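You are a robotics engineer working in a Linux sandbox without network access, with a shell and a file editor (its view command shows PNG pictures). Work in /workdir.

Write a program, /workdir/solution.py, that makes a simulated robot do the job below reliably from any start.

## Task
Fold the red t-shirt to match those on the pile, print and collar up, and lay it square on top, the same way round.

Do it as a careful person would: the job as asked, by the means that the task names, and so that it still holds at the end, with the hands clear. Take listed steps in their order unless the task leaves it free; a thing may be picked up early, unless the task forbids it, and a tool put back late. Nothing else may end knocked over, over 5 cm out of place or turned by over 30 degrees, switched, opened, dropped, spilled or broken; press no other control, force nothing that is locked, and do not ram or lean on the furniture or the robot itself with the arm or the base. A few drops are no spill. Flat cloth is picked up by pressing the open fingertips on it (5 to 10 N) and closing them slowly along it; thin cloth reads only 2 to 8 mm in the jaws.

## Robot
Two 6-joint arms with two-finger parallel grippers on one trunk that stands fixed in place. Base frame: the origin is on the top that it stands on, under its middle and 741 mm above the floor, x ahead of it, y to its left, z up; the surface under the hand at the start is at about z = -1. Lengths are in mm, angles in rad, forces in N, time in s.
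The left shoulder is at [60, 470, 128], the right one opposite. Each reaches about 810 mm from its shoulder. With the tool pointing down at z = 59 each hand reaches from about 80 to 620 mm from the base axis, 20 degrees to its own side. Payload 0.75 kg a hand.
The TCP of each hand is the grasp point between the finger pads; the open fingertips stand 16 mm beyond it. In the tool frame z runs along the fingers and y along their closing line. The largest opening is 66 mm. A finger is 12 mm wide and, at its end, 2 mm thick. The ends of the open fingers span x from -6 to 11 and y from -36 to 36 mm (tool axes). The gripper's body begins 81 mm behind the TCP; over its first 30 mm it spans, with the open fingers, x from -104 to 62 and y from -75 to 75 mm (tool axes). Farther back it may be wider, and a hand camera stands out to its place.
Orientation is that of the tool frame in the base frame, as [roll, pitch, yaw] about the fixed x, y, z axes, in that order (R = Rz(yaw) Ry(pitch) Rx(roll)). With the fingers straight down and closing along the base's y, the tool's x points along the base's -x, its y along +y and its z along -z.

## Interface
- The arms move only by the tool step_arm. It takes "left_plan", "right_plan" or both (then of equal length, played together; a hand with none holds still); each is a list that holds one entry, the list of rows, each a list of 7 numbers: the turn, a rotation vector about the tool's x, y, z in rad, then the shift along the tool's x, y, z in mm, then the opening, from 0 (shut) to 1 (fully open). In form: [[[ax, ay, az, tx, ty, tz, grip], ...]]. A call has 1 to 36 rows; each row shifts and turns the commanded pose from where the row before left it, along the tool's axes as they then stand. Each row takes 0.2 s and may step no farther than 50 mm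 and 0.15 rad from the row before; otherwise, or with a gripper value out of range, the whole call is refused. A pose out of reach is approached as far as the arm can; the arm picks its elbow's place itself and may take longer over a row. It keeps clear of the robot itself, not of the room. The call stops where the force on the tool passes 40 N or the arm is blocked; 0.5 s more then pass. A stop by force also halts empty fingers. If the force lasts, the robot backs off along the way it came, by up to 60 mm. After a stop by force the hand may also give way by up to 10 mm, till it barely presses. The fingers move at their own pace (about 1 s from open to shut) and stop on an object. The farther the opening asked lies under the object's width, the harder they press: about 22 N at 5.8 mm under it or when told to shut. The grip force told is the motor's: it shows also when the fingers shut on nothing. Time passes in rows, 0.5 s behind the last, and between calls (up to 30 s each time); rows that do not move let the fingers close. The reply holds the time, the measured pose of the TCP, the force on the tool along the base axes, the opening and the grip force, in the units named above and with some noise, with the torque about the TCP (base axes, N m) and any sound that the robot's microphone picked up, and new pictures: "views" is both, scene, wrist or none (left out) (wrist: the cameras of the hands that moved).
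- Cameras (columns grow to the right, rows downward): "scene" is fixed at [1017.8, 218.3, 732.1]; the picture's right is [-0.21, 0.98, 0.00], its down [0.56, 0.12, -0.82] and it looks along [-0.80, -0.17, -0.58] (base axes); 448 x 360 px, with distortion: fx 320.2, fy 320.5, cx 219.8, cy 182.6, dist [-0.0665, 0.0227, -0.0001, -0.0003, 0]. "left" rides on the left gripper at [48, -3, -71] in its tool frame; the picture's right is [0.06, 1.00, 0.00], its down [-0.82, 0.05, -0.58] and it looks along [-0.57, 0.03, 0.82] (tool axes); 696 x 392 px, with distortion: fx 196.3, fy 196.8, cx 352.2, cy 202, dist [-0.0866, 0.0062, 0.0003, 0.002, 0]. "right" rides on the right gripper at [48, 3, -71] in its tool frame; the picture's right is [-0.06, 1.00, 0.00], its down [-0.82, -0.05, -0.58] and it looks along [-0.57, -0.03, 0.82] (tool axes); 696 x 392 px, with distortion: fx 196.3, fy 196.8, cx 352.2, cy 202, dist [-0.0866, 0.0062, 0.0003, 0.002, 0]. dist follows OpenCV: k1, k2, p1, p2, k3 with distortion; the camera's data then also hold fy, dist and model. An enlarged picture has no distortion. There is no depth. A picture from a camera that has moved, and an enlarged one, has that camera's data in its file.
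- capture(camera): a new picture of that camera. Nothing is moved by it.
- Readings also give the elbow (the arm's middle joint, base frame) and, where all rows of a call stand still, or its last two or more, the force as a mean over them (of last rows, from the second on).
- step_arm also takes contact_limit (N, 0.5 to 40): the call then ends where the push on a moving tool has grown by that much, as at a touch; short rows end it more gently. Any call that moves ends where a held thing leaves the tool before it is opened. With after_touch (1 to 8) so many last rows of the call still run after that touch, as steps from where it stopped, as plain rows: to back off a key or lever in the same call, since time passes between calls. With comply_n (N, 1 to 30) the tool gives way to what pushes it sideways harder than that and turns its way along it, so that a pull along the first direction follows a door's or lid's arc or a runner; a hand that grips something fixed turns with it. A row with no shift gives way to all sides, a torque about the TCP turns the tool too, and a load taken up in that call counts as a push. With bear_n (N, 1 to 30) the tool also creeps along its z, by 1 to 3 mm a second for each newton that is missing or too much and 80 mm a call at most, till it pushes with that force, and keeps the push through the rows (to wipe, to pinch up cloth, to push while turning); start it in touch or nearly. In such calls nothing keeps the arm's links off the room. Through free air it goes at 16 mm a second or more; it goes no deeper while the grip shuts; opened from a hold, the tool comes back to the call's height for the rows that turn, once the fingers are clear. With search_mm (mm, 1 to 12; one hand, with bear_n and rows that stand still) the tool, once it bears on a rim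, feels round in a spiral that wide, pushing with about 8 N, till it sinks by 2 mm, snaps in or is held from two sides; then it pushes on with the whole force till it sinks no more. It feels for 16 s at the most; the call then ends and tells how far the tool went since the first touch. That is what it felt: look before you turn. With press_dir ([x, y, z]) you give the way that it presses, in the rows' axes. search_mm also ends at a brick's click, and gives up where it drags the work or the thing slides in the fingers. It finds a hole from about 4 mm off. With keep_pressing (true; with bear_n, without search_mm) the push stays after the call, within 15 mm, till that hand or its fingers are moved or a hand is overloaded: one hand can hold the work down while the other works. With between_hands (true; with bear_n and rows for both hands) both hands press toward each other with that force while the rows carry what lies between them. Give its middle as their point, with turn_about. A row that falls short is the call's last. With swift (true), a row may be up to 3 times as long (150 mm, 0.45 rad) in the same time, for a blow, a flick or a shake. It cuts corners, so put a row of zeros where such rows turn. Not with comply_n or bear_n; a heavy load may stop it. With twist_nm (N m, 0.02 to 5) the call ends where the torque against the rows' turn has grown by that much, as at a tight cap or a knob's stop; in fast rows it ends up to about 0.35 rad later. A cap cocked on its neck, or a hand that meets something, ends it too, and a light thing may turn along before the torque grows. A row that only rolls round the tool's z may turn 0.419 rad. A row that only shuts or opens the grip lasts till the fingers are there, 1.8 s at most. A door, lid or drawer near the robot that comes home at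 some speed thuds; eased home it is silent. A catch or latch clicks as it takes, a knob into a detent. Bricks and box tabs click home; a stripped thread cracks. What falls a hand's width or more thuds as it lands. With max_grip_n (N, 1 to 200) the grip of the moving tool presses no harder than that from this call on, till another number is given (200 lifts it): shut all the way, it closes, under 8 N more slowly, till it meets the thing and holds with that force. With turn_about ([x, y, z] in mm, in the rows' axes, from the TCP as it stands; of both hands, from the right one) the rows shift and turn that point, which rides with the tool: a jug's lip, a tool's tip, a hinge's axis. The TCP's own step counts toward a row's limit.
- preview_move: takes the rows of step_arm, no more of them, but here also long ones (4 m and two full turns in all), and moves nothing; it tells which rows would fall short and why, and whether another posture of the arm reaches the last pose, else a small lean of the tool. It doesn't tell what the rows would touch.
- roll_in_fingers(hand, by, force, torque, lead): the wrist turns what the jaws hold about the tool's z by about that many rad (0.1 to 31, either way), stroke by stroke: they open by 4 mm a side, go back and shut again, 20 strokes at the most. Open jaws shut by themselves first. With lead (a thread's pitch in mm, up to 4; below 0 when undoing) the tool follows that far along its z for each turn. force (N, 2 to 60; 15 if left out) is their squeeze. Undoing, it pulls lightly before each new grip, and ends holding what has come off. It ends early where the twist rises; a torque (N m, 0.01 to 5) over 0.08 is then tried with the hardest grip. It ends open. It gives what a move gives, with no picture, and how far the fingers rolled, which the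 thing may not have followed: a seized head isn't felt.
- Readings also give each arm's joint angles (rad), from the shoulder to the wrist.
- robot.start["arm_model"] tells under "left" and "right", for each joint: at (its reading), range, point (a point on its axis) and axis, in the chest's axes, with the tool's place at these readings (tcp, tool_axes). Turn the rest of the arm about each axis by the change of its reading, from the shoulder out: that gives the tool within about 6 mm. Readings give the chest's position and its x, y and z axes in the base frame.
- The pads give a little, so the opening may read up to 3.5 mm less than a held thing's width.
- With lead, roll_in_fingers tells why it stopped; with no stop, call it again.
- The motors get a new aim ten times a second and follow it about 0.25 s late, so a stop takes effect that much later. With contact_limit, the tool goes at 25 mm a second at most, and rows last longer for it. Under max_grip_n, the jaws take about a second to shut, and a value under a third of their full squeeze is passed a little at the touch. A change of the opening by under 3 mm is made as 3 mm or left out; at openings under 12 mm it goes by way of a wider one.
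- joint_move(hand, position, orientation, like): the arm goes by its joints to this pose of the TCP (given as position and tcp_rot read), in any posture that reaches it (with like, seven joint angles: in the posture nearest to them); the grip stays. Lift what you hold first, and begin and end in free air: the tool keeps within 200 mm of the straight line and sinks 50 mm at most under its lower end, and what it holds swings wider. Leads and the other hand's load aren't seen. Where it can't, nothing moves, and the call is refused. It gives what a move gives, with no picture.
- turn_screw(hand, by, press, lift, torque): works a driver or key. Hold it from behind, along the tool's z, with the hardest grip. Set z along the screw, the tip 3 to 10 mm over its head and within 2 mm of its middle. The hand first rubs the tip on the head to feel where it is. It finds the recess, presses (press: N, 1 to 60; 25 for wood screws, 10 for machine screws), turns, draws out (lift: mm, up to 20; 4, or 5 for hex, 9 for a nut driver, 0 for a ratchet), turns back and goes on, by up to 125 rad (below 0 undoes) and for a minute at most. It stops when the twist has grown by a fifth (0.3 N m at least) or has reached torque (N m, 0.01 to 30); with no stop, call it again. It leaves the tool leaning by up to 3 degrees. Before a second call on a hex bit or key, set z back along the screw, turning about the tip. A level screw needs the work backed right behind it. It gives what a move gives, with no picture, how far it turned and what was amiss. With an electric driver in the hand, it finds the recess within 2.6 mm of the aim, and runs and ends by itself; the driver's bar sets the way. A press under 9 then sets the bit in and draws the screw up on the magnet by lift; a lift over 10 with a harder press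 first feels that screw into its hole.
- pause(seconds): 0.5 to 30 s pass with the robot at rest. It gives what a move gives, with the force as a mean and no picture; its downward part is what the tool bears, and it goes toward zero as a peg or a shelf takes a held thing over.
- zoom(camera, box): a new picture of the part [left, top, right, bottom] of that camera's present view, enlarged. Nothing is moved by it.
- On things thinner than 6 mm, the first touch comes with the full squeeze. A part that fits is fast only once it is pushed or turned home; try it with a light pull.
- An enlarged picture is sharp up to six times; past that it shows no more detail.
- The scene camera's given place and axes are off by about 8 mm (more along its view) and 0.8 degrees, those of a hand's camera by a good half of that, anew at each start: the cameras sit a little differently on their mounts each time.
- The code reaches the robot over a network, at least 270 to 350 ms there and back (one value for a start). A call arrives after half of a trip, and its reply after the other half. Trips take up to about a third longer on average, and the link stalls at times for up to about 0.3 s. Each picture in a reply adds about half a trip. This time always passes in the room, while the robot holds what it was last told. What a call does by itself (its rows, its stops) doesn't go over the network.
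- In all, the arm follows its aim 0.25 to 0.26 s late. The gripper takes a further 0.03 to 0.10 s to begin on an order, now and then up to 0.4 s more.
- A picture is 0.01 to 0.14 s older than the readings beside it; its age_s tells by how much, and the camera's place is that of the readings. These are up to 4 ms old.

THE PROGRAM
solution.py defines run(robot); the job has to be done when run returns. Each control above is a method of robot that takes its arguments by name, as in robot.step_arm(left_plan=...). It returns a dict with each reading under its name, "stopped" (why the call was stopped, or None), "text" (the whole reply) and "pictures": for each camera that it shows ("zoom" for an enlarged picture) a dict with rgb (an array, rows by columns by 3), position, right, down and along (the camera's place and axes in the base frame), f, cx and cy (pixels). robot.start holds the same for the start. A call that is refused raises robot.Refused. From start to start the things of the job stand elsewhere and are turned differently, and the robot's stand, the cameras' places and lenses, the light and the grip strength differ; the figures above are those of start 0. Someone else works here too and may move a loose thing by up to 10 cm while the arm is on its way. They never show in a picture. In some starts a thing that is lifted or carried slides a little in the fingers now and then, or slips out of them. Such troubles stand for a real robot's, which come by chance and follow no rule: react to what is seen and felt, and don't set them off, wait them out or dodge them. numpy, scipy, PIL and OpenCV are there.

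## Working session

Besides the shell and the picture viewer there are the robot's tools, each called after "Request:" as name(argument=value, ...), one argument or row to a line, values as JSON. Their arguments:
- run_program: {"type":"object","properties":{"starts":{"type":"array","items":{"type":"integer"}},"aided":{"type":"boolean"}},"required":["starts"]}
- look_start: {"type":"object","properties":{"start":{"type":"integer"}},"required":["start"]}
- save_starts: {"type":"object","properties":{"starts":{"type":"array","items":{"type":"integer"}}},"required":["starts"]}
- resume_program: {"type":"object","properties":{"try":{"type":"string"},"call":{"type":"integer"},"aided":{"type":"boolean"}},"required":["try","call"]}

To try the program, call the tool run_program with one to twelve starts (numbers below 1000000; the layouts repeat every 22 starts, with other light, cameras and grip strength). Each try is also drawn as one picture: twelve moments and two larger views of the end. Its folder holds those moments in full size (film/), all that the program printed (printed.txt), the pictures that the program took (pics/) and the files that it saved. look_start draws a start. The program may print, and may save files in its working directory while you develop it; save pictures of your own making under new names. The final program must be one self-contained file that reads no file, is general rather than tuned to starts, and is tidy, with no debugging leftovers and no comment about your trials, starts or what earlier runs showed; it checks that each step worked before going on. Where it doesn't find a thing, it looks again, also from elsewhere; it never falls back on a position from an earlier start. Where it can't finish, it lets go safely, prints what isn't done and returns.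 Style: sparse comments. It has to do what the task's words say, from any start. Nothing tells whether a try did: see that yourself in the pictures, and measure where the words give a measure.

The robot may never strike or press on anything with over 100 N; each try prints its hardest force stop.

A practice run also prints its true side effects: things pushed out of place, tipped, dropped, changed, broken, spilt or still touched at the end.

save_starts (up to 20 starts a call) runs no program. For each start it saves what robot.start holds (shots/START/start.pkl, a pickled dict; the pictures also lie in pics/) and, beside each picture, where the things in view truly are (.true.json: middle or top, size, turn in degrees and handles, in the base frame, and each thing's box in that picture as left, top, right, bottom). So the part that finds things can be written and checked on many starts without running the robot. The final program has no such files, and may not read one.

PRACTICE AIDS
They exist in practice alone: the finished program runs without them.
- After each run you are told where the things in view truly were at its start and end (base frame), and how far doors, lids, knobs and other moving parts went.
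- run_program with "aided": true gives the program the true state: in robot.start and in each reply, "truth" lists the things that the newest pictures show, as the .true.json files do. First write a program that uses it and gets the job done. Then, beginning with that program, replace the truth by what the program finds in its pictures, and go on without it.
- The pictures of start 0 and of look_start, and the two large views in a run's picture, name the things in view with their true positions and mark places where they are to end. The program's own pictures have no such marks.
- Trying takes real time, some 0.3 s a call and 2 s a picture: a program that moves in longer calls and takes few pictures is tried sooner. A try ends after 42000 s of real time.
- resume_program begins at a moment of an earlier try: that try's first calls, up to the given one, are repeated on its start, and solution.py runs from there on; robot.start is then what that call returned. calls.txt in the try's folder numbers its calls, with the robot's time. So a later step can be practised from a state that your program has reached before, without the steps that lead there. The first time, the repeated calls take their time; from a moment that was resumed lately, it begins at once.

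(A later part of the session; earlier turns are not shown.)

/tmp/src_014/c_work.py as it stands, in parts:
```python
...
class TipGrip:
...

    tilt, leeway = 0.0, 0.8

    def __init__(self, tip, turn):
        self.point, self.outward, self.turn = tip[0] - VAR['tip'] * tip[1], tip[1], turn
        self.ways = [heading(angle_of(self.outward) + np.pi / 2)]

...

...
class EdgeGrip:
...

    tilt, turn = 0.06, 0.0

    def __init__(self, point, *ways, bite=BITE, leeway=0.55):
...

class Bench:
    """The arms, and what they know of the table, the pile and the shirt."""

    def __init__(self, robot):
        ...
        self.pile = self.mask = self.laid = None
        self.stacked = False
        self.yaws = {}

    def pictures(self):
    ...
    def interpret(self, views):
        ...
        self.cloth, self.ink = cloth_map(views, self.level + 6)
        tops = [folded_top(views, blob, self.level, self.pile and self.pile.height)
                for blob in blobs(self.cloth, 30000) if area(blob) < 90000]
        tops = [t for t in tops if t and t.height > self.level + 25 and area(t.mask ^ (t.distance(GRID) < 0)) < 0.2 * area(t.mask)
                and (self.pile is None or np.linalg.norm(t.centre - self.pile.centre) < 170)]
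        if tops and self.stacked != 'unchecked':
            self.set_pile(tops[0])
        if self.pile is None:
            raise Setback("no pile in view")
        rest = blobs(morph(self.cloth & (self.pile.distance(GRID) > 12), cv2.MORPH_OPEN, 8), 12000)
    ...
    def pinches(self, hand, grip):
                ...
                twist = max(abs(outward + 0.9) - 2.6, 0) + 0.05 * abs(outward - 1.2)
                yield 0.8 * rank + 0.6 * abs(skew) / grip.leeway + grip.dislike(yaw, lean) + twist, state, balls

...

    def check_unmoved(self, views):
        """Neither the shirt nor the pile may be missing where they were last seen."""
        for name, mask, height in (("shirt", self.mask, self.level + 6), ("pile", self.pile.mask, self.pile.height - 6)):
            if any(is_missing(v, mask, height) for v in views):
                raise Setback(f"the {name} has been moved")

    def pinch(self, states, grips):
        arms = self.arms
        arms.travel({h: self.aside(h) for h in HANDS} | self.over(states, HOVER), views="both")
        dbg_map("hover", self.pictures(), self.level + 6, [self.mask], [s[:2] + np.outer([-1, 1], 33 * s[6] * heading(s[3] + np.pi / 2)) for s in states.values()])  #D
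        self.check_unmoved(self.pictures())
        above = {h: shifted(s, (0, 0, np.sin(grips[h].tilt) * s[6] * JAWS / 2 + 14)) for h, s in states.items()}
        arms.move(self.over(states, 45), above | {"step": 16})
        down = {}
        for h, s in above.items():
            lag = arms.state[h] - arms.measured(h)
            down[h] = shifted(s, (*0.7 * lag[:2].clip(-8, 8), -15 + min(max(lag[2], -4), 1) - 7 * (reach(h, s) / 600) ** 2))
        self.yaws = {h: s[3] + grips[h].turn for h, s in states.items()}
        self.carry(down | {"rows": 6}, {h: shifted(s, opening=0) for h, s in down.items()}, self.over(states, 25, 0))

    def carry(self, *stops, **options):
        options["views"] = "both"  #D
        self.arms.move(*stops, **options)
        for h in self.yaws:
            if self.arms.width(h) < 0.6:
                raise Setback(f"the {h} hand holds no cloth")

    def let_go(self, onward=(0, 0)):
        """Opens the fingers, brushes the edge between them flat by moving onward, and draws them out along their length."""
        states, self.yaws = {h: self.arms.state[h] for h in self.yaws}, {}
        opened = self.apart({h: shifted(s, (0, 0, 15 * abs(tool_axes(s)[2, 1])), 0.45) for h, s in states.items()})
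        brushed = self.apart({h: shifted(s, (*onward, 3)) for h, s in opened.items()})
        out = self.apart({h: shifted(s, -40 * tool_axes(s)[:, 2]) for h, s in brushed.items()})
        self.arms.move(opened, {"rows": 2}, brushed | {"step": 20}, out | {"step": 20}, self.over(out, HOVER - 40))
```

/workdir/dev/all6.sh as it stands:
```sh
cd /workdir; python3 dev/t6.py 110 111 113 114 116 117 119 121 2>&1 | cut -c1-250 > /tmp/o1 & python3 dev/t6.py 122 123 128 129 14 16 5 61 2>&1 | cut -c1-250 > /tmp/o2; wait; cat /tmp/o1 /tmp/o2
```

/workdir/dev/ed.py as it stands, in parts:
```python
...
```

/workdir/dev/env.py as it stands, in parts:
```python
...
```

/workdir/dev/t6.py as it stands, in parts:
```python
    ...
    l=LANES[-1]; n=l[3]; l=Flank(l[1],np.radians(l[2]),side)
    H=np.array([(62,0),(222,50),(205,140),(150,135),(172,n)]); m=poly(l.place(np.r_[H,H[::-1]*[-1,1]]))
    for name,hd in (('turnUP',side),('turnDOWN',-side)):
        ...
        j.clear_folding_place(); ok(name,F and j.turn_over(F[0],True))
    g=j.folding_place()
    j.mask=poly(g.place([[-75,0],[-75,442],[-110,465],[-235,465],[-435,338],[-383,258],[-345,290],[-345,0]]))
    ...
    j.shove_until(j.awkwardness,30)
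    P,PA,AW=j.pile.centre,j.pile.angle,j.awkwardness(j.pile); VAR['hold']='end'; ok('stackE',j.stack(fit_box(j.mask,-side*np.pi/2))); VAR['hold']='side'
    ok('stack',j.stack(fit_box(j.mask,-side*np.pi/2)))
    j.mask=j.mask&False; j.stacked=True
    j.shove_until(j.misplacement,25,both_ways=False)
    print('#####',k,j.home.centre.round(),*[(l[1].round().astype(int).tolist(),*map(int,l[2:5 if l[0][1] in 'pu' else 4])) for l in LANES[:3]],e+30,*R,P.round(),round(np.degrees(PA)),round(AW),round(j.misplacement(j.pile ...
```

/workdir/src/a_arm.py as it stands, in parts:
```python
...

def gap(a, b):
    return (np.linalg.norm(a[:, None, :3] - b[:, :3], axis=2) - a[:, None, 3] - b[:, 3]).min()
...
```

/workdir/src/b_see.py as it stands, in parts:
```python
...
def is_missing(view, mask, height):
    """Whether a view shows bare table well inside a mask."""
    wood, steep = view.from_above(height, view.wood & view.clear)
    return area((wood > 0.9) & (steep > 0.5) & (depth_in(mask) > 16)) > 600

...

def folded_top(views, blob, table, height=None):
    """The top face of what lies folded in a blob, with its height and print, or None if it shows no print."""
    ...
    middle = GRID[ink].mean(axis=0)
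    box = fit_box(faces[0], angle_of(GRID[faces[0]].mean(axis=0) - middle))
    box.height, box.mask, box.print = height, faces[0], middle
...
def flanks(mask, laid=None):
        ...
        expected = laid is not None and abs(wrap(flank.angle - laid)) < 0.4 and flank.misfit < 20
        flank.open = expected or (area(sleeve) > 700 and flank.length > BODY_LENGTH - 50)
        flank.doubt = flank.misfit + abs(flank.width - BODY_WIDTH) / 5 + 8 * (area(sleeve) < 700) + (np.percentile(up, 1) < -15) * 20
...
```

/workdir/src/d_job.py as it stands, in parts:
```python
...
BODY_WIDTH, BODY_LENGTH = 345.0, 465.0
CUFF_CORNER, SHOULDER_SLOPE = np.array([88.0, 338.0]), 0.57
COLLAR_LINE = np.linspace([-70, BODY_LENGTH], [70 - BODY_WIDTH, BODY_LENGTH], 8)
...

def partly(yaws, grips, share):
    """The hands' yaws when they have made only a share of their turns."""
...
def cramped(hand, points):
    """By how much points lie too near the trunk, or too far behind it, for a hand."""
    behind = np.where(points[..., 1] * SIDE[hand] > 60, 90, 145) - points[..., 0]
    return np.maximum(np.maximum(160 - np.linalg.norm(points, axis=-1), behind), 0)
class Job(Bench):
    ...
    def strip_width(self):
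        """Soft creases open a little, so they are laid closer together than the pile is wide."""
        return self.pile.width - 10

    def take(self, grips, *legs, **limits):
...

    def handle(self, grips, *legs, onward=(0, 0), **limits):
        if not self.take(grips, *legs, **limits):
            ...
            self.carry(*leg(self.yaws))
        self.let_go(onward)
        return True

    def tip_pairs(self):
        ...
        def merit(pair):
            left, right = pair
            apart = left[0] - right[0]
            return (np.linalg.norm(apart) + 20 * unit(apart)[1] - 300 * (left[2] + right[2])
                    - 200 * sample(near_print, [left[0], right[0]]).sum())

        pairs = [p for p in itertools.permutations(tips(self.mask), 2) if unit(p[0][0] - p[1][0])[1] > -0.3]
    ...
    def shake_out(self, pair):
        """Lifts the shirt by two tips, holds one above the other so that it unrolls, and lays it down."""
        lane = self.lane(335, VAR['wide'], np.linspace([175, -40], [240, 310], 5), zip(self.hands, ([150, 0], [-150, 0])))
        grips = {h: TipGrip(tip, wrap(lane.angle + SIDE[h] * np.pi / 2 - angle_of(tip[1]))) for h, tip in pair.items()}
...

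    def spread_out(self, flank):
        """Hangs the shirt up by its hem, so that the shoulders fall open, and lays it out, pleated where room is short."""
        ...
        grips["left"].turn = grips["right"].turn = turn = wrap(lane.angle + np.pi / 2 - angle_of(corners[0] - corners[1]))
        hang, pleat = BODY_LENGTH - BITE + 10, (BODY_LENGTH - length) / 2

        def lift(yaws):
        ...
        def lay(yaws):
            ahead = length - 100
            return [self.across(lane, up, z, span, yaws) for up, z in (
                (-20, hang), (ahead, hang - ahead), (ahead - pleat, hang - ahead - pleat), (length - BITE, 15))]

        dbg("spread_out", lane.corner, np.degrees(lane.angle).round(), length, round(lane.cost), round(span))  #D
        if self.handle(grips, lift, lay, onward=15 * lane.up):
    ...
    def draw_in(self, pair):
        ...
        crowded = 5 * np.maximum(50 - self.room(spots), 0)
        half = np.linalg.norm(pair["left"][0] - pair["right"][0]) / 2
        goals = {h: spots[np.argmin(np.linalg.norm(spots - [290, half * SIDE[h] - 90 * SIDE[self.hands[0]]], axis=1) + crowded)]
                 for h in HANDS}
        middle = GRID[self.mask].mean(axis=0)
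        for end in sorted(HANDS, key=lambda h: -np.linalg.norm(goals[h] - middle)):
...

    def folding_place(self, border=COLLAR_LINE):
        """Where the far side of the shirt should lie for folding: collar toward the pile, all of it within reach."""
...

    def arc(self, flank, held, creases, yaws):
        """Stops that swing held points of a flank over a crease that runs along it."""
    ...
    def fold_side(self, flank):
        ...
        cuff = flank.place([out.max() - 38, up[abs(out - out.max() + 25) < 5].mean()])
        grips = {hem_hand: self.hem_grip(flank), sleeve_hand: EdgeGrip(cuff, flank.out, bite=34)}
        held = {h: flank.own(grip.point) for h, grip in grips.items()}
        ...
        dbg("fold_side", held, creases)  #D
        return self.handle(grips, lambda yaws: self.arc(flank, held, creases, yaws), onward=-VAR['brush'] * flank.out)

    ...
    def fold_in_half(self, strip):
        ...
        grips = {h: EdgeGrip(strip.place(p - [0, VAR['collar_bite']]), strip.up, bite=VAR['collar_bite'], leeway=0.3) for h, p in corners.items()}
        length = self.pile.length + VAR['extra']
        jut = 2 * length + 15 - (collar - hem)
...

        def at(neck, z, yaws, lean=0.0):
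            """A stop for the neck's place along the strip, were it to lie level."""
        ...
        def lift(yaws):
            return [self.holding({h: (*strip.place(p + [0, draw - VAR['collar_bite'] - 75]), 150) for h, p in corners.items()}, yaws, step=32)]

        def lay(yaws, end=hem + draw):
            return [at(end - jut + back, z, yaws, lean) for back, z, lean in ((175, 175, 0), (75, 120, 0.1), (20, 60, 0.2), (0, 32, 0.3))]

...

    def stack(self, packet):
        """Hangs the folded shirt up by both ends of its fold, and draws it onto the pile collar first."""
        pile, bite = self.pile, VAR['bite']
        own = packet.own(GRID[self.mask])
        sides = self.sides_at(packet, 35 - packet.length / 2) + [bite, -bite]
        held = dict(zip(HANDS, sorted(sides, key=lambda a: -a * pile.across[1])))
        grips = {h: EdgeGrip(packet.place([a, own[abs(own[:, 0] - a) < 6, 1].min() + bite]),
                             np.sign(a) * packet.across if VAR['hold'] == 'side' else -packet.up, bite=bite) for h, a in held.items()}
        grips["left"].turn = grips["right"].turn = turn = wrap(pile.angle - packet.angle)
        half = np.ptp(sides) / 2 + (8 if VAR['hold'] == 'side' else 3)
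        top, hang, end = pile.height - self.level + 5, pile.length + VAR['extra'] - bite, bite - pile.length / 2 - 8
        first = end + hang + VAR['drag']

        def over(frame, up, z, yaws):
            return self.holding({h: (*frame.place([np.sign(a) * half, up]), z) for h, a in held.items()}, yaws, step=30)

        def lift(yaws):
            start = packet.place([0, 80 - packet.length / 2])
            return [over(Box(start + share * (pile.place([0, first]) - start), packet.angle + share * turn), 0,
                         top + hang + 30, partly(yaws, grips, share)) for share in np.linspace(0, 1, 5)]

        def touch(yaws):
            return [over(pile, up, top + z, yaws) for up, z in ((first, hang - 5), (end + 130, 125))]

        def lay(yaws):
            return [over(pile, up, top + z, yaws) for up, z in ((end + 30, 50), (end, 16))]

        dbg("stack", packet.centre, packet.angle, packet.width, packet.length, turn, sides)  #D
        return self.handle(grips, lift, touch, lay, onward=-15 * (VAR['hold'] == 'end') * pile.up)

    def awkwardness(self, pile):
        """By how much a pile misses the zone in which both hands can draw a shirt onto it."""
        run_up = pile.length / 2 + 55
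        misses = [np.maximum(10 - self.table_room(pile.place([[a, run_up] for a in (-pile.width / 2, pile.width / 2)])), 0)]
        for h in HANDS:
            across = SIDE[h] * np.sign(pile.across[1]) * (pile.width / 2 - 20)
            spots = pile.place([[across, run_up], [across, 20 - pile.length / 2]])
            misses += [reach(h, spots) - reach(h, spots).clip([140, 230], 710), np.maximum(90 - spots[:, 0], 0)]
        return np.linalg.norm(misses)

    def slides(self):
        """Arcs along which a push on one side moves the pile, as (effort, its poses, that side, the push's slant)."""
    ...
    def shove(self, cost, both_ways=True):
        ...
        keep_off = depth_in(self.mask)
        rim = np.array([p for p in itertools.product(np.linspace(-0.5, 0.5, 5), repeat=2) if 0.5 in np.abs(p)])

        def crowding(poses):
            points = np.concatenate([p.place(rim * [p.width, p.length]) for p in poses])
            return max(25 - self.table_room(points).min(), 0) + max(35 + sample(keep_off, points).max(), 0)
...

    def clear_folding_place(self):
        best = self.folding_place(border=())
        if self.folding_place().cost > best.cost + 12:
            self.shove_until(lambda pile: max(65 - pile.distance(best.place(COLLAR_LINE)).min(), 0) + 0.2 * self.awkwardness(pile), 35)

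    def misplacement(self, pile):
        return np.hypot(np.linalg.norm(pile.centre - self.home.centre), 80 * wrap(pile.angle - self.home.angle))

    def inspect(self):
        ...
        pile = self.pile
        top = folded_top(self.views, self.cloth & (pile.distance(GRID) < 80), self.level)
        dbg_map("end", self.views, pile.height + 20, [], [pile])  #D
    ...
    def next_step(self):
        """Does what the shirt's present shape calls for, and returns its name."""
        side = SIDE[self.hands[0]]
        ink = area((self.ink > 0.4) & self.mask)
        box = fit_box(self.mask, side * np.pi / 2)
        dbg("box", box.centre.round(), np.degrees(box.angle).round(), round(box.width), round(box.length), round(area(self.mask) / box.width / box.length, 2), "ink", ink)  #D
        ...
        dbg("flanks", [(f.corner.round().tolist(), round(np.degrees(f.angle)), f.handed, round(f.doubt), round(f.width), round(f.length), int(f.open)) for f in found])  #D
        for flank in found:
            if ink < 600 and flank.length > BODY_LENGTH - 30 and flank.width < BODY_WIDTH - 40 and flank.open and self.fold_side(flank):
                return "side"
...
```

View /workdir/pics/a.png

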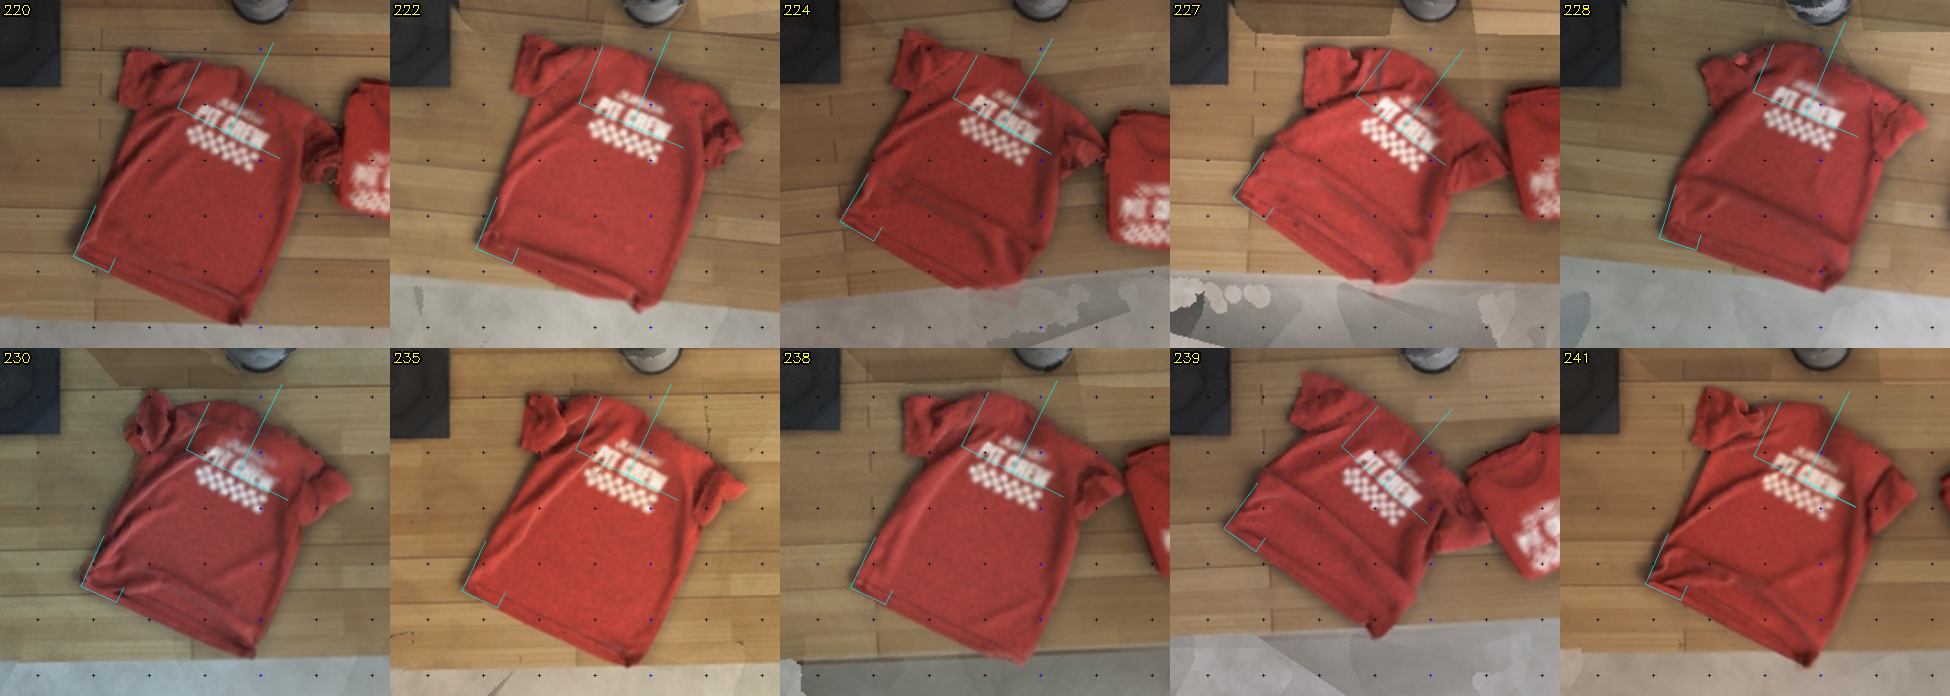

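```bash
cd /workdir && cat > /tmp/p.py <<'E'
exec(open('dev/ed.py').read())
# ---- see
sub(B,'''def folded_top(views, blob, table, height=None):''','''def folded_top(views, blob, table, height=None, angle=None):''')
sub(B,'''    box = fit_box(faces[0], angle_of(GRID[faces[0]].mean(axis=0) - middle))''','''    box = fit_box(faces[0], angle_of(GRID[faces[0]].mean(axis=0) - middle) if angle is None else angle)''')
sub(B,'''    """Whether a view shows bare table well inside a mask."""
    wood, steep = view.from_above(height, view.wood & view.clear)
    return area((wood > 0.9) & (steep > 0.5) & (depth_in(mask) > 16)) > 600''','''    """Whether a hand's camera shows bare table well inside the rim of a mask."""
    wood, steep = view.from_above(height, view.wood & view.clear)
    bare, depth = blobs((wood > 0.9) & (steep > 0.5), 8000), depth_in(mask)
    return view.camera in HANDS and any(area(patch & (depth > 16)) > 600 for patch in bare)''')
# ---- work
sub(C,'''    tilt, leeway = 0.0, 0.8
''','''    tilt, leeway, follow = 0.0, 0.8, np.zeros(3)
''')
sub(C,"VAR['tip']","17")
sub(C,'''    tilt, turn = 0.06, 0.0
''','''    tilt, turn, follow = 0.06, 0.0, np.zeros(3)
''')
sub(C,'''class Bench:
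''','''class LayerGrip(EdgeGrip):
    """The hand follows as it closes, so the inner finger stays put while the outer one scoops up every layer."""

    tilt = 0.2

    def __init__(self, point, way, bite):
        super().__init__(point, way, bite=bite, leeway=0.3)
        self.follow = np.array([*-VAR['follow'] * way, -3])


class Bench:
''')
sub(C,'''        self.stacked = False
        self.yaws = {}
''','''        self.stacked, self.moved = False, None
        self.yaws, self.released = {}, []
        self.trim = dict.fromkeys(HANDS, 0.0)
''')
sub(C,'''        tops = [folded_top(views, blob, self.level, self.pile and self.pile.height)
''','''        tops = [folded_top(views, blob, self.level, *((self.pile.height, self.pile.angle) if self.pile else ()))
''')
sub(C,'''        if tops and self.stacked != 'unchecked':
''','''        if tops and self.stacked != 'unchecked':
            if self.moved == "pile":
                self.home = Box(self.home.centre + tops[0].centre - self.pile.centre, self.home.angle + tops[0].angle - self.pile.angle)
''')
block(C,'    def check_unmoved(',None,'''    def check_unmoved(self, views):
        """Neither the shirt nor the pile may be missing where they were last seen, unless that was just looked into."""
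        before, self.moved = self.moved, None
        for name, mask, height in (("pile", self.pile.mask, self.pile.height - 6), ("shirt", self.mask, self.level + 6)):
            if name != before and any(is_missing(v, mask, height) for v in views):
                self.moved = name
                raise Setback(f"the {name} has been moved")

    def pinch(self, states, grips):
        arms = self.arms
        arms.travel({h: self.aside(h) for h in HANDS} | self.over(states, HOVER), views="wrist")
        dbg_map("hover", self.pictures(), self.level + 6, [self.mask], [s[:2] + np.outer([-1, 1], 33 * s[6] * heading(s[3] + np.pi / 2)) for s in states.values()])  #D
        self.check_unmoved(self.pictures())
        above = {h: shifted(s, (0, 0, np.sin(grips[h].tilt) * s[6] * JAWS / 2 + 14)) for h, s in states.items()}
        arms.move(self.over(states, 45), above | {"step": 16})
        down = {}
        for h, s in above.items():
            # The arm is softer the farther it reaches, so there the aim lies deeper.
            lag = arms.state[h] - arms.measured(h)
            depth = 8.5 * (reach(h, s) / 600) ** 2 - 4 * min(abs(s[4:6] @ heading(s[3])), 0.35) - min(max(lag[2], -4), 1)
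            down[h] = shifted(s, (*0.7 * lag[:2].clip(-8, 8), -14 - depth))
        self.yaws = {h: s[3] + grips[h].turn for h, s in states.items()}
        rows = 6 if any(g.follow.any() for g in grips.values()) else 1
        for first in (True, False, False):
            pressed = {h: shifted(s, (0, 0, self.trim[h])) for h, s in down.items()}
            shut = {h: shifted(s, grips[h].follow, 0) for h, s in pressed.items()}
            why = arms.run([pressed | {"rows": 6}] * first + [shut | {"rows": rows}] + [{"rows": 4}] * (rows > 1 or not first)
                           + [self.over(shut, 30)])
            if why is None or "force" not in why:
                break
            for h in down:
                self.trim[h] += 1.5 * (f"{h} hand" in why)
        for h in down:
            if arms.width(h) < 0.6:
                self.trim[h] = max(self.trim[h] - 1, -2)
        self.check_held(why)

    def check_held(self, why):
        for h in self.yaws:
            if self.arms.width(h) < 0.6:
                raise Setback(f"the {h} hand holds no cloth")
        if why:
            raise Setback(f"a move ended early: {why}")

    def carry(self, *stops, **options):
        options["views"] = "both"  #D
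        self.check_held(self.arms.run(stops, **options))

    def let_go(self, onward=(0, 0), outward=0):
        """Opens the fingers, brushes the edge between them flat, and draws them out along their length."""
        states, self.yaws = {h: self.arms.state[h] for h in self.yaws}, {}
        self.released = [s[:2] for s in states.values()]
        middle, stops = np.mean(self.released, axis=0), []
        for shift, pace in ((lambda s: (0, 0, 15 * abs(tool_axes(s)[2, 1])), {}), (lambda s: 0, {"rows": 2}),
                            (lambda s: (*onward + outward * unit(s[:2] - middle), 3), {"step": 20}),
                            (lambda s: -40 * tool_axes(s)[:, 2], {"step": 20}), (lambda s: (0, 0, HOVER - 40), {})):
            states = self.apart({h: drawn_in(h, shifted(s, shift(s), 0.45)) for h, s in states.items()})
            stops.append(states | pace)
        self.arms.move(*stops)

    def put_down(self):
        """After a setback: lowers what is still held onto the free middle of the table, and lets go."""
        states = {h: self.arms.state[h] for h in self.yaws}
        held = [s for h, s in states.items() if self.arms.width(h) > 0.6 and s[2] > self.floor + 45]
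        if held:
            shift = [300, -80 * np.sign(self.pile.centre[1])] - np.mean(held, axis=0)[:2]
            middle = np.mean(list(states.values()), axis=0)[:2]
            goals = {h: drawn_in(h, shifted(s, (*shift + 0.15 * (middle - s[:2]), 0)), 700) for h, s in states.items()}
            for h, s in goals.items():
                s[0] = max(s[0], 220)
            self.arms.run([self.holding({h: (*s[:2], max(share * (s[2] - self.floor), 30)) for h, s in goals.items()},
                                        {h: s[3] for h, s in states.items()}, step=30) for share in (0.8, 0)])
        if states:
            self.let_go()
''')
sub(A,'''def gap(a, b):''','''def drawn_in(hand, state, farthest=775.0):
    away = state[:3] - SHOULDER[hand]
    return shifted(state, -unit(away) * max(np.linalg.norm(away) - farthest, 0))


def gap(a, b):''')
# ---- job
block(D,'CUFF_CORNER, SHOULDER_SLOPE','def partly','''SLEEVE, SHOULDER_TIP, SHOULDER_SLOPE, PRINT_UP = 85.0, 394.0, 0.64, 314.0
COLLAR_LINE = np.linspace([-70, BODY_LENGTH], [70 - BODY_WIDTH, BODY_LENGTH], 8)
RIM = np.array([p for p in itertools.product(np.linspace(-0.5, 0.5, 5), repeat=2) if 0.5 in np.abs(p)])
GYRATION = 90.0
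VAR = {'taut': 6, 'collar_bite': 36, 'jut': 36, 'flop': 35, 'hold': 'open', 'bite': 30, 'follow': 21, 'tab': 60, 'drag': 15, 'pitch': 0.5, 'back': 25, 'shoulder_way': 0.3}


''')
sub(D,"> 60, 90, 145)","> 60, 90, 120)")
sub(D,'''        """Soft creases open a little, so they are laid closer together than the pile is wide."""
        return self.pile.width - 10
''','''        return self.pile.width - 3

    @property
    def flap(self):
        """How much of each side is folded in; a soft crease takes up a little more."""
        return (BODY_WIDTH - self.strip_width) / 2 - 4

    @property
    def print_area(self):
        return area((self.ink > 0.4) & self.mask)
''')
sub(D,'''    def handle(self, grips, *legs, onward=(0, 0), **limits):''','''    def handle(self, grips, *legs, onward=(0, 0), outward=0, **limits):''')
sub(D,"        self.let_go(onward)\n","        self.let_go(onward, outward)\n")
sub(D,'''            apart = left[0] - right[0]
            return (np.linalg.norm(apart) + 20 * unit(apart)[1] - 300 * (left[2] + right[2])
''','''            apart = left[0] - right[0]
            again = all(any(np.linalg.norm(tip[0] - p) < 80 for p in self.released) for tip in pair)
            return (np.linalg.norm(apart) + 20 * unit(apart)[1] - 300 * (left[2] + right[2]) - 400 * again
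''')
block(D,"        lane = self.lane(335, VAR['wide']","    def spread_out(",'''        lane = self.lane(335, 435, np.linspace([175, -40], [240, 310], 5), zip(self.hands, ([150, 0], [-150, 0])))
        aloft = Flank([320, -210 * lane.handed], 0, lane.handed)
        grips = {h: TipGrip(tip, wrap(lane.angle + SIDE[h] * np.pi / 2 - angle_of(tip[1]))) for h, tip in pair.items()}
        span = min(np.linalg.norm(grips["left"].point - grips["right"].point), 420)

        def lift(yaws):
            return [self.across(aloft, 0, 200, span, yaws), self.across(aloft, 0, 320, max(span, 290), yaws, 0.5)]

        def stretch(yaws):
            return [self.across(aloft, 0, 320, 425, yaws, 0.5) | {"step": 5}]

        def lay(yaws, wide=435):
            return [self.across(aloft, 0, 380, wide - 15, yaws, 1.0)] + [self.across(lane, up, z, wide, yaws) for up, z in (
                (100, 450), (-20, 400), (-20, 330), (300, 50), (315, 30), (290, 12))]

        dbg("shake_out", lane.corner, np.degrees(lane.angle).round(), round(lane.cost))  #D
        if not self.take(grips, lift, stretch, lay, dearest=2):
            return False
        self.carry(*lift(self.yaws))
        taut = self.arms.run(stretch(self.yaws), contact_limit=25)
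        self.check_held(None)
        reached = np.linalg.norm((self.arms.measured("left") - self.arms.measured("right"))[:3])
        self.carry(*(lay(self.yaws, reached - 10) if taut else lay(self.yaws)))
        self.let_go()
        return True

''')
sub(D,'''        hang, pleat = BODY_LENGTH - BITE + 10, (BODY_LENGTH - length) / 2
''','''        hang, pleat = BODY_LENGTH - BITE + 14, (BODY_LENGTH - length) / 2
''')
sub(D,'''            ahead = length - 100
            return [self.across(lane, up, z, span, yaws) for up, z in (
                (-20, hang), (ahead, hang - ahead), (ahead - pleat, hang - ahead - pleat), (length - BITE, 15))]
''','''            ahead = length - 100
            return [self.across(lane, up, z, span, yaws) | {"step": step} for up, z, step in (
                (-35, hang + 14, 12), (30, hang - 25, 14), (90, hang - 85, 25), (ahead, hang - ahead, 46),
                (ahead - pleat, hang - ahead - pleat, 46), (length - BITE, 15, 46))]
''')
sub(D,'''        half = np.linalg.norm(pair["left"][0] - pair["right"][0]) / 2
        goals = {h: spots[np.argmin(np.linalg.norm(spots - [290, half * SIDE[h] - 90 * SIDE[self.hands[0]]], axis=1) + crowded)]
''','''        half = np.linalg.norm(pair["left"][0] - pair["right"][0]) / 2
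        ahead = 310 + 0.5 * (310 - np.mean([tip[0][0] for tip in pair.values()]))
        goals = {h: spots[np.argmin(np.linalg.norm(spots - [ahead, half * SIDE[h] - 70 * SIDE[self.hands[0]]], axis=1) + crowded)]
''')
block(D,"    def folding_place(","    def arc(",'''    def folding_place(self):
        """Where the far side of the shirt should lie for folding: collar toward the pile, all of it within reach."""
        sleeve_hand, hem_hand = self.hands
        side, cuff = SIDE[sleeve_hand], -BODY_WIDTH - SLEEVE
        resting = [[-self.flap - 15, 0], [-self.flap, BODY_LENGTH - 30], [20 - BODY_WIDTH, 20], [cuff - 25, 340]]
        reaches = [(hem_hand, [15 - BODY_WIDTH, BITE], 245, 600), (sleeve_hand, [cuff + 25, 340], 0, 630),
                   (sleeve_hand, [cuff - 5, 405], 0, 700), (hem_hand, [-self.flap - 15, BODY_LENGTH - 40], 0, 635)]
        return self.find_place(side * np.radians(np.arange(86, 115, 4)), -side, resting, COLLAR_LINE, reaches)

    def turn_over(self, flank):
        """Hangs the shirt up by a line along one side, and lays it across before the robot with its other face up.

        What lies beyond that line falls to the upper side, so a shirt that lay print up gets its first fold this way.
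        """
        sleeve_hand, hem_hand = self.hands
        goal, upper, inset = self.folding_place(), flank, BITE
        if self.print_area > 1500:
            chest, inset = print_frame(self.ink, self.mask, flank.angle), self.flap
            upper = Flank(chest.place([-flank.handed * BODY_WIDTH / 2, -PRINT_UP]), chest.angle, flank.handed)
        out, up = upper.own(GRID[self.mask]).T
        top, usual = up[abs(out + inset) < 3].max(), SHOULDER_TIP + SHOULDER_SLOPE * inset
        grips = {hem_hand: EdgeGrip(edge_near(self.mask, flank.place([-inset, 0])) + BITE * flank.up, -flank.up),
                 sleeve_hand: EdgeGrip(upper.place([-inset, top - BITE - 3]), upper.way(heading(np.pi / 2 - VAR['shoulder_way'])), bite=BITE + 2)}
        held = {hem_hand: BITE, sleeve_hand: np.clip(top, usual - 25, usual + 5) - BITE - 3 + VAR['taut']}
        start, mean = np.mean([g.point for g in grips.values()], axis=0) - 100 * flank.out, np.mean(list(held.values()))
        angle = angle_of(grips[sleeve_hand].point - grips[hem_hand].point)
        grips["left"].turn = grips["right"].turn = turn = wrap(goal.angle - angle)
        run_up = next((d for d in range(100, 0, -5) if cramped(sleeve_hand, goal.place([-BODY_WIDTH - d, held[sleeve_hand]])) < 8), 0)
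        drop = BODY_WIDTH + SLEEVE - inset

        def lift(yaws):
            stops = []
            for share, z in ((0, 180), (0.25, drop - 60), (0.5, drop + 25), (0.75, drop + 40), (1, drop + 40)):
                frame = Flank(start + share * (goal.place([-300, mean]) - start), angle + share * turn, goal.handed)
                stops.append(self.holding({h: (*frame.place([0, u - mean]), z) for h, u in held.items()}, partly(yaws, grips, share)))
            return stops

        def lay(yaws):
            nearest = {hem_hand: -BODY_WIDTH - 0.6 * run_up, sleeve_hand: -BODY_WIDTH - run_up}
            return [self.holding({h: (*goal.place([max(out, nearest[h]), u]), z) for h, u in held.items()}, yaws, step=step)
                    for out, z, step in ((-500, drop + 40, 30), (-500, drop + 18, 8), (-BODY_WIDTH - 5, BODY_WIDTH - inset, 22),
                                         (-inset - 75, 85, 40), (-inset, 16, 30))]

        for run_up in range(run_up, -1, -25):
            dbg("turn_over", inset, goal.corner, np.degrees(goal.angle).round(), round(goal.cost), run_up, round(top))  #D
            if self.handle(grips, lift, lay, outward=15):
                return True
        return False

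''')
sub(D,'''        grips = {hem_hand: self.hem_grip(flank), sleeve_hand: EdgeGrip(cuff, flank.out, bite=34)}''','''        grips = {hem_hand: EdgeGrip(edge_near(self.mask, flank.place([0, BITE])) - BITE * flank.out, flank.out, -flank.up),
                 sleeve_hand: EdgeGrip(cuff, flank.out, bite=34)}''')
sub(D,"onward=-VAR['brush'] * flank.out","onward=-25 * flank.out")
block(D,"        length = self.pile.length + VAR['extra']","        def at(neck",'''        jut = VAR['jut']
        fold_edge = np.linspace([-strip.width / 2, (hem + collar - jut) / 2], [strip.width / 2, (hem + collar - jut) / 2], 7)
        draw = next(d for d in itertools.count(0, 5) if self.pile.distance(strip.place(fold_edge + [0, d])).min() < 32
                    or max(reach(h, strip.place([p[0], hem + d])) for h, p in corners.items()) < 605
                    or max(reach(h, strip.place(p + [0, d - 170])) for h, p in corners.items()) > 750 and d > 150)

''')
sub(D,"draw - VAR['collar_bite'] - 75]), 150)","draw - VAR['collar_bite'] - 130]), 225)")
sub(D,"((175, 175, 0), (75, 120, 0.1)","((185, 190, 0), (75, 125, 0.1)")
block(D,"    def stack(","    def slides(",'''    def stack(self, packet):
        """Lifts the folded shirt by both sides of its open end, and lays it on the pile fold first."""
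        pile, bite = self.pile, VAR['bite']
        up = np.percentile(packet.own(GRID[self.mask])[:, 1], 99.5) - VAR['tab']
        sides = dict(zip(HANDS, sorted(self.sides_at(packet, up), key=lambda a: -a * pile.across[1])))
        grips = {h: LayerGrip(packet.place([a - np.sign(a) * bite, up]), np.sign(a) * packet.across, bite) for h, a in sides.items()}
        grips["left"].turn = grips["right"].turn = turn = wrap(pile.angle - packet.angle)
        half = np.ptp(list(sides.values())) / 2 - (bite - 12) / 2 - VAR['follow'] + 4
        top, end = pile.height - self.level + 5, pile.length / 2 + 8 - VAR['tab']
        hang = end + pile.length / 2 + 8
        first = end - hang - VAR['drag']

        def over(frame, up, z, yaws, pitch=0.0, step=30):
            return self.holding({h: (*frame.place([np.sign(a) * half, up]), z) for h, a in sides.items()},
                                yaws, pitch * frame.up, LayerGrip.tilt, step=step)

        def lift(yaws):
            start = packet.place([0, up - 0.5 * hang])
            return [over(Box(start + share * (pile.place([0, first]) - start), packet.angle + share * turn), 0,
                         top + hang + 30, partly(yaws, grips, share)) for share in np.linspace(0, 1, 5)]

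        def touch(yaws):
            return [over(pile, up, top + z, yaws, pitch) for up, z, pitch in (
                (first, hang + 5, 0), (end - 75, 100, VAR['pitch']), (end - 22, 58, VAR['pitch']))]

        def lay(yaws):
            return [over(pile, end - 20 - VAR['back'], top + 22, yaws, VAR['pitch'], 15), over(pile, end, top + 14, yaws, 0, 15)]

        dbg("stack", packet.centre, packet.angle, packet.width, packet.length, turn, sides)  #D
        return self.handle(grips, lift, touch, lay, outward=22)

    def awkwardness(self, pile):
        """By how much a pile misses the zone in which both hands can lay a shirt on it."""
        misses = []
        for h in HANDS:
            across = SIDE[h] * np.sign(pile.across[1]) * (pile.width / 2 - 30)
            spots = pile.place([[across, -pile.length / 2 - 25], [across, pile.length / 2 - 50]])
            misses += [reach(h, spots) - reach(h, spots).clip([230, 190], [735, 680]), cramped(h, spots)]
        return np.linalg.norm(misses)

    def intrusion(self, pile):
        """How far a pile reaches into the middle of the table, which is needed for folding."""
        return max(160 - (pile.place(RIM * [pile.width, pile.length])[:, 1] * SIDE[self.hands[0]]).min(), 0)

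''')
sub(D,'''        rim = np.array([p for p in itertools.product(np.linspace(-0.5, 0.5, 5), repeat=2) if 0.5 in np.abs(p)])
''','')
sub(D,"p.place(rim * [","p.place(RIM * [")
block(D,"    def clear_folding_place(","    def misplacement(",'''    def clear_folding_place(self):
        if self.intrusion(self.pile) > 45:
            self.shove(lambda pile: self.intrusion(pile) + 0.6 * self.awkwardness(pile))

''')
sub(D,"80 * wrap(pile.angle - self.home.angle)","90 * wrap(pile.angle - self.home.angle)")
sub(D,"(pile.distance(GRID) < 80), self.level)","(pile.distance(GRID) < 80), self.level, angle=pile.angle)")
sub(D,"        ink = area((self.ink > 0.4) & self.mask)\n","        ink = self.print_area\n")
block(D,"        wanted = side if ink",None,'''        for flank in found:
            if flank.open and flank.handed == side and self.turn_over(flank):
                return "turn"
        for flank in found:
            if self.spread_out(flank):
                return "spread"
        pair = self.tip_pairs()[0]
        if self.shake_out(pair):
            return "shake"
        if self.draw_in(pair):
            return "draw"
        raise Setback("the shirt is out of reach")
''')
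sub(D,'''        side = SIDE[self.hands[0]]
        ink = self.print_area
''','''        self.clear_folding_place()
        side, ink = SIDE[self.hands[0]], self.print_area
''')
sub(B,"flank.length > BODY_LENGTH - 50)","flank.length > BODY_LENGTH - 85)")
sub(C,'''                yield 0.8 * rank + 0.6 * abs(skew) / grip.leeway + grip.dislike(yaw, lean) + twist, state, balls''','''                yield 0.8 * rank + 0.6 * abs(skew) / grip.leeway + grip.dislike(yaw, lean) + twist, state, balls''')
block('dev/t6.py',"    H=np.array(","    g=j.folding_place()",'''    H=np.array([(62,0),(225,85),(200,165),(160,160),(172,n)]); m=poly(l.place(np.r_[H,H[::-1]*[-1,1]]))
    for name,ink in (('turnUP',1),('turnDOWN',0)):
        j.mask=m; j.ink=ink*1.0*(poly(l.place([[-80,110],[80,110],[80,140],[-80,140]]))|poly(l.place([[-80,160],[80,160],[80,190],[-80,190]]))); F=[f for f in flanks(m,l.angle+np.pi) if f.handed==side and f.open]
        j.clear_folding_place(); ok(name,F and j.turn_over(F[0]))
    g=j.folding_place(); j.mask=poly(g.place([[-30,0],[-30,412],[-110,465],[-235,465],[-435,338],[-383,258],[-345,290],[-345,0]])); j.ink=1.0*poly(g.place([[-252,280],[-92,280],[-92,350],[-252,350]]))
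    ok('again',j.turn_over([f for f in flanks(j.mask) if f.handed==side][0]))
''')
block('dev/t6.py',"    P,PA,AW=","    j.mask=j.mask&False","    P,PA,AW=j.pile.centre,j.pile.angle,j.awkwardness(j.pile)\n    ok('stack',j.stack(fit_box(j.mask,-side*np.pi/2)))\n")
sub('dev/t6.py',"e+30,*R","e+30,round(reach(j.hands[0],g.place([-258,e+50]))),*R")
sub('dev/t6.py',"j.misplacement,25","j.misplacement,32")
E
python3 /tmp/p.py; sh dev/all6.sh
```

```text
##### 110 [289. 250.] ([202, -60], -25, 3) ([180, -22], -25, 390, 13) ([645, -390], 102, 6, 90) 320 637 shake spread turnUP turnDOWN again side half stack [289. 250.] 169 0 0 157.7 8
##### 111 [ 267. -225.] ([218, 98], 25, 6) ([165, 30], 25, 390, 26) ([645, 390], -102, 6, 90) 310 647 push SHAKE-FAILS spread turnUP turnDOWN again side half stack push [ 297. -222.] -2 28 9 155.1 9
##### 113 [394. 347.] ([202, 15], -25, 0) ([165, -15], -25, 390, 7) ([652, -390], 102, 6, 95) 315 645 shake spread turnUP turnDOWN again side half push stack push [173. 220.] -159 0 1 181.1 10
##### 114 [318. 112.] ([180, -68], -20, 4) ([158, -22], -25, 360, 9) ([622, -420], 98, 10, 90) 330 634 push shake spread turnUP turnDOWN again side half stack push [304. 262.] 180 27 1 181.9 10
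##### 116 [192. 261.] ([165, -82], -15, 8) ([172, -8], -25, 330, 4) ([585, -398], 94, 73, 60) 290 627 shake spread turnUP turnDOWN again SIDE-FAILS half push stack [169. 242.] -159 9 31 157.9 10
##### 117 [355. 222.] ([202, -52], -25, 2) ([165, -15], -25, 390, 7) ([615, -428], 94, 15, 95) 300 657 push shake spread turnUP turnDOWN again SIDE-FAILS half push stack push [339. 220.] -188 0 24 174.7 11
##### 119 [ 212. -262.] ([322, -135], 25, 1) ([165, 15], 25, 390, 7) ([645, 390], -102, 6, 90) 320 637 shake spread turnUP turnDOWN again side half push push stack push [ 253. -213.] -15 6 20 191.4 11
##### 121 [322. 454.] ([202, 15], -25, 0) ([165, -15], -25, 390, 7) ([645, -390], 102, 6, 90) 320 637 shake spread turnUP turnDOWN again side half push stack push [310. 244.] 174 0 2 185.3 11
##### 122 [352. 446.] ([202, 15], -25, 0) ([165, -15], -25, 390, 7) ([645, -390], 102, 7, 90) 320 637 shake spread turnUP turnDOWN again side half push stack push [304. 241.] 175 0 1 183.9 11
##### 123 [ 199. -198.] ([202, 52], 25, 3) ([165, 22], 25, 390, 7) ([645, 390], -102, 6, 90) 320 637 push shake spread turnUP turnDOWN again side half push stack push [ 238. -217.] -15 9 3 186.2 11
##### 128 [295. 276.] ([218, -60], -25, 3) ([165, -22], -25, 390, 8) ([630, -412], 98, 7, 90) 315 645 shake spread turnUP turnDOWN again side half push stack push [304. 217.] -177 0 9 189.6 10
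##### 129 [276. 197.] ([165, -75], -15, 6) ([180, -22], -30, 330, 7) ([600, -435], 98, 42, 70) 360 610 push shake spread turnUP turnDOWN again side half push stack push [276. 242.] -175 3 10 190.2 11
##### 14 [225. 198.] ([142, -60], -10, 7) ([158, -22], -25, 330, 8) ([510, -345], 86, 125, 75) 225 591 push shake spread turnUP turnDOWN again side HALF-FAILS stack push [291. 278.] 166 30 1 161.6 10
##### 16 [351. 289.] ([202, -30], -25, 1) ([165, -15], -25, 390, 8) ([615, -428], 94, 15, 95) 300 657 shake spread turnUP turnDOWN again SIDE-FAILS half push stack push [330. 232.] 166 0 1 167.2 10
##### 5 [261. 221.] ([180, -82], -20, 6) ([172, -30], -30, 360, 13) ([608, -435], 98, 27, 80) 355 618 push shake spread turnUP turnDOWN again side half stack [263. 236.] -180 0 17 166.4 9
##### 61 [334. 327.] ([180, -22], -20, 2) ([158, -15], -20, 360, 6) ([555, -405], 86, 73, 90) 255 637 shake spread turnUP turnDOWN again side half push stack push [304. 242.] 167 0 1 184.9 11
```

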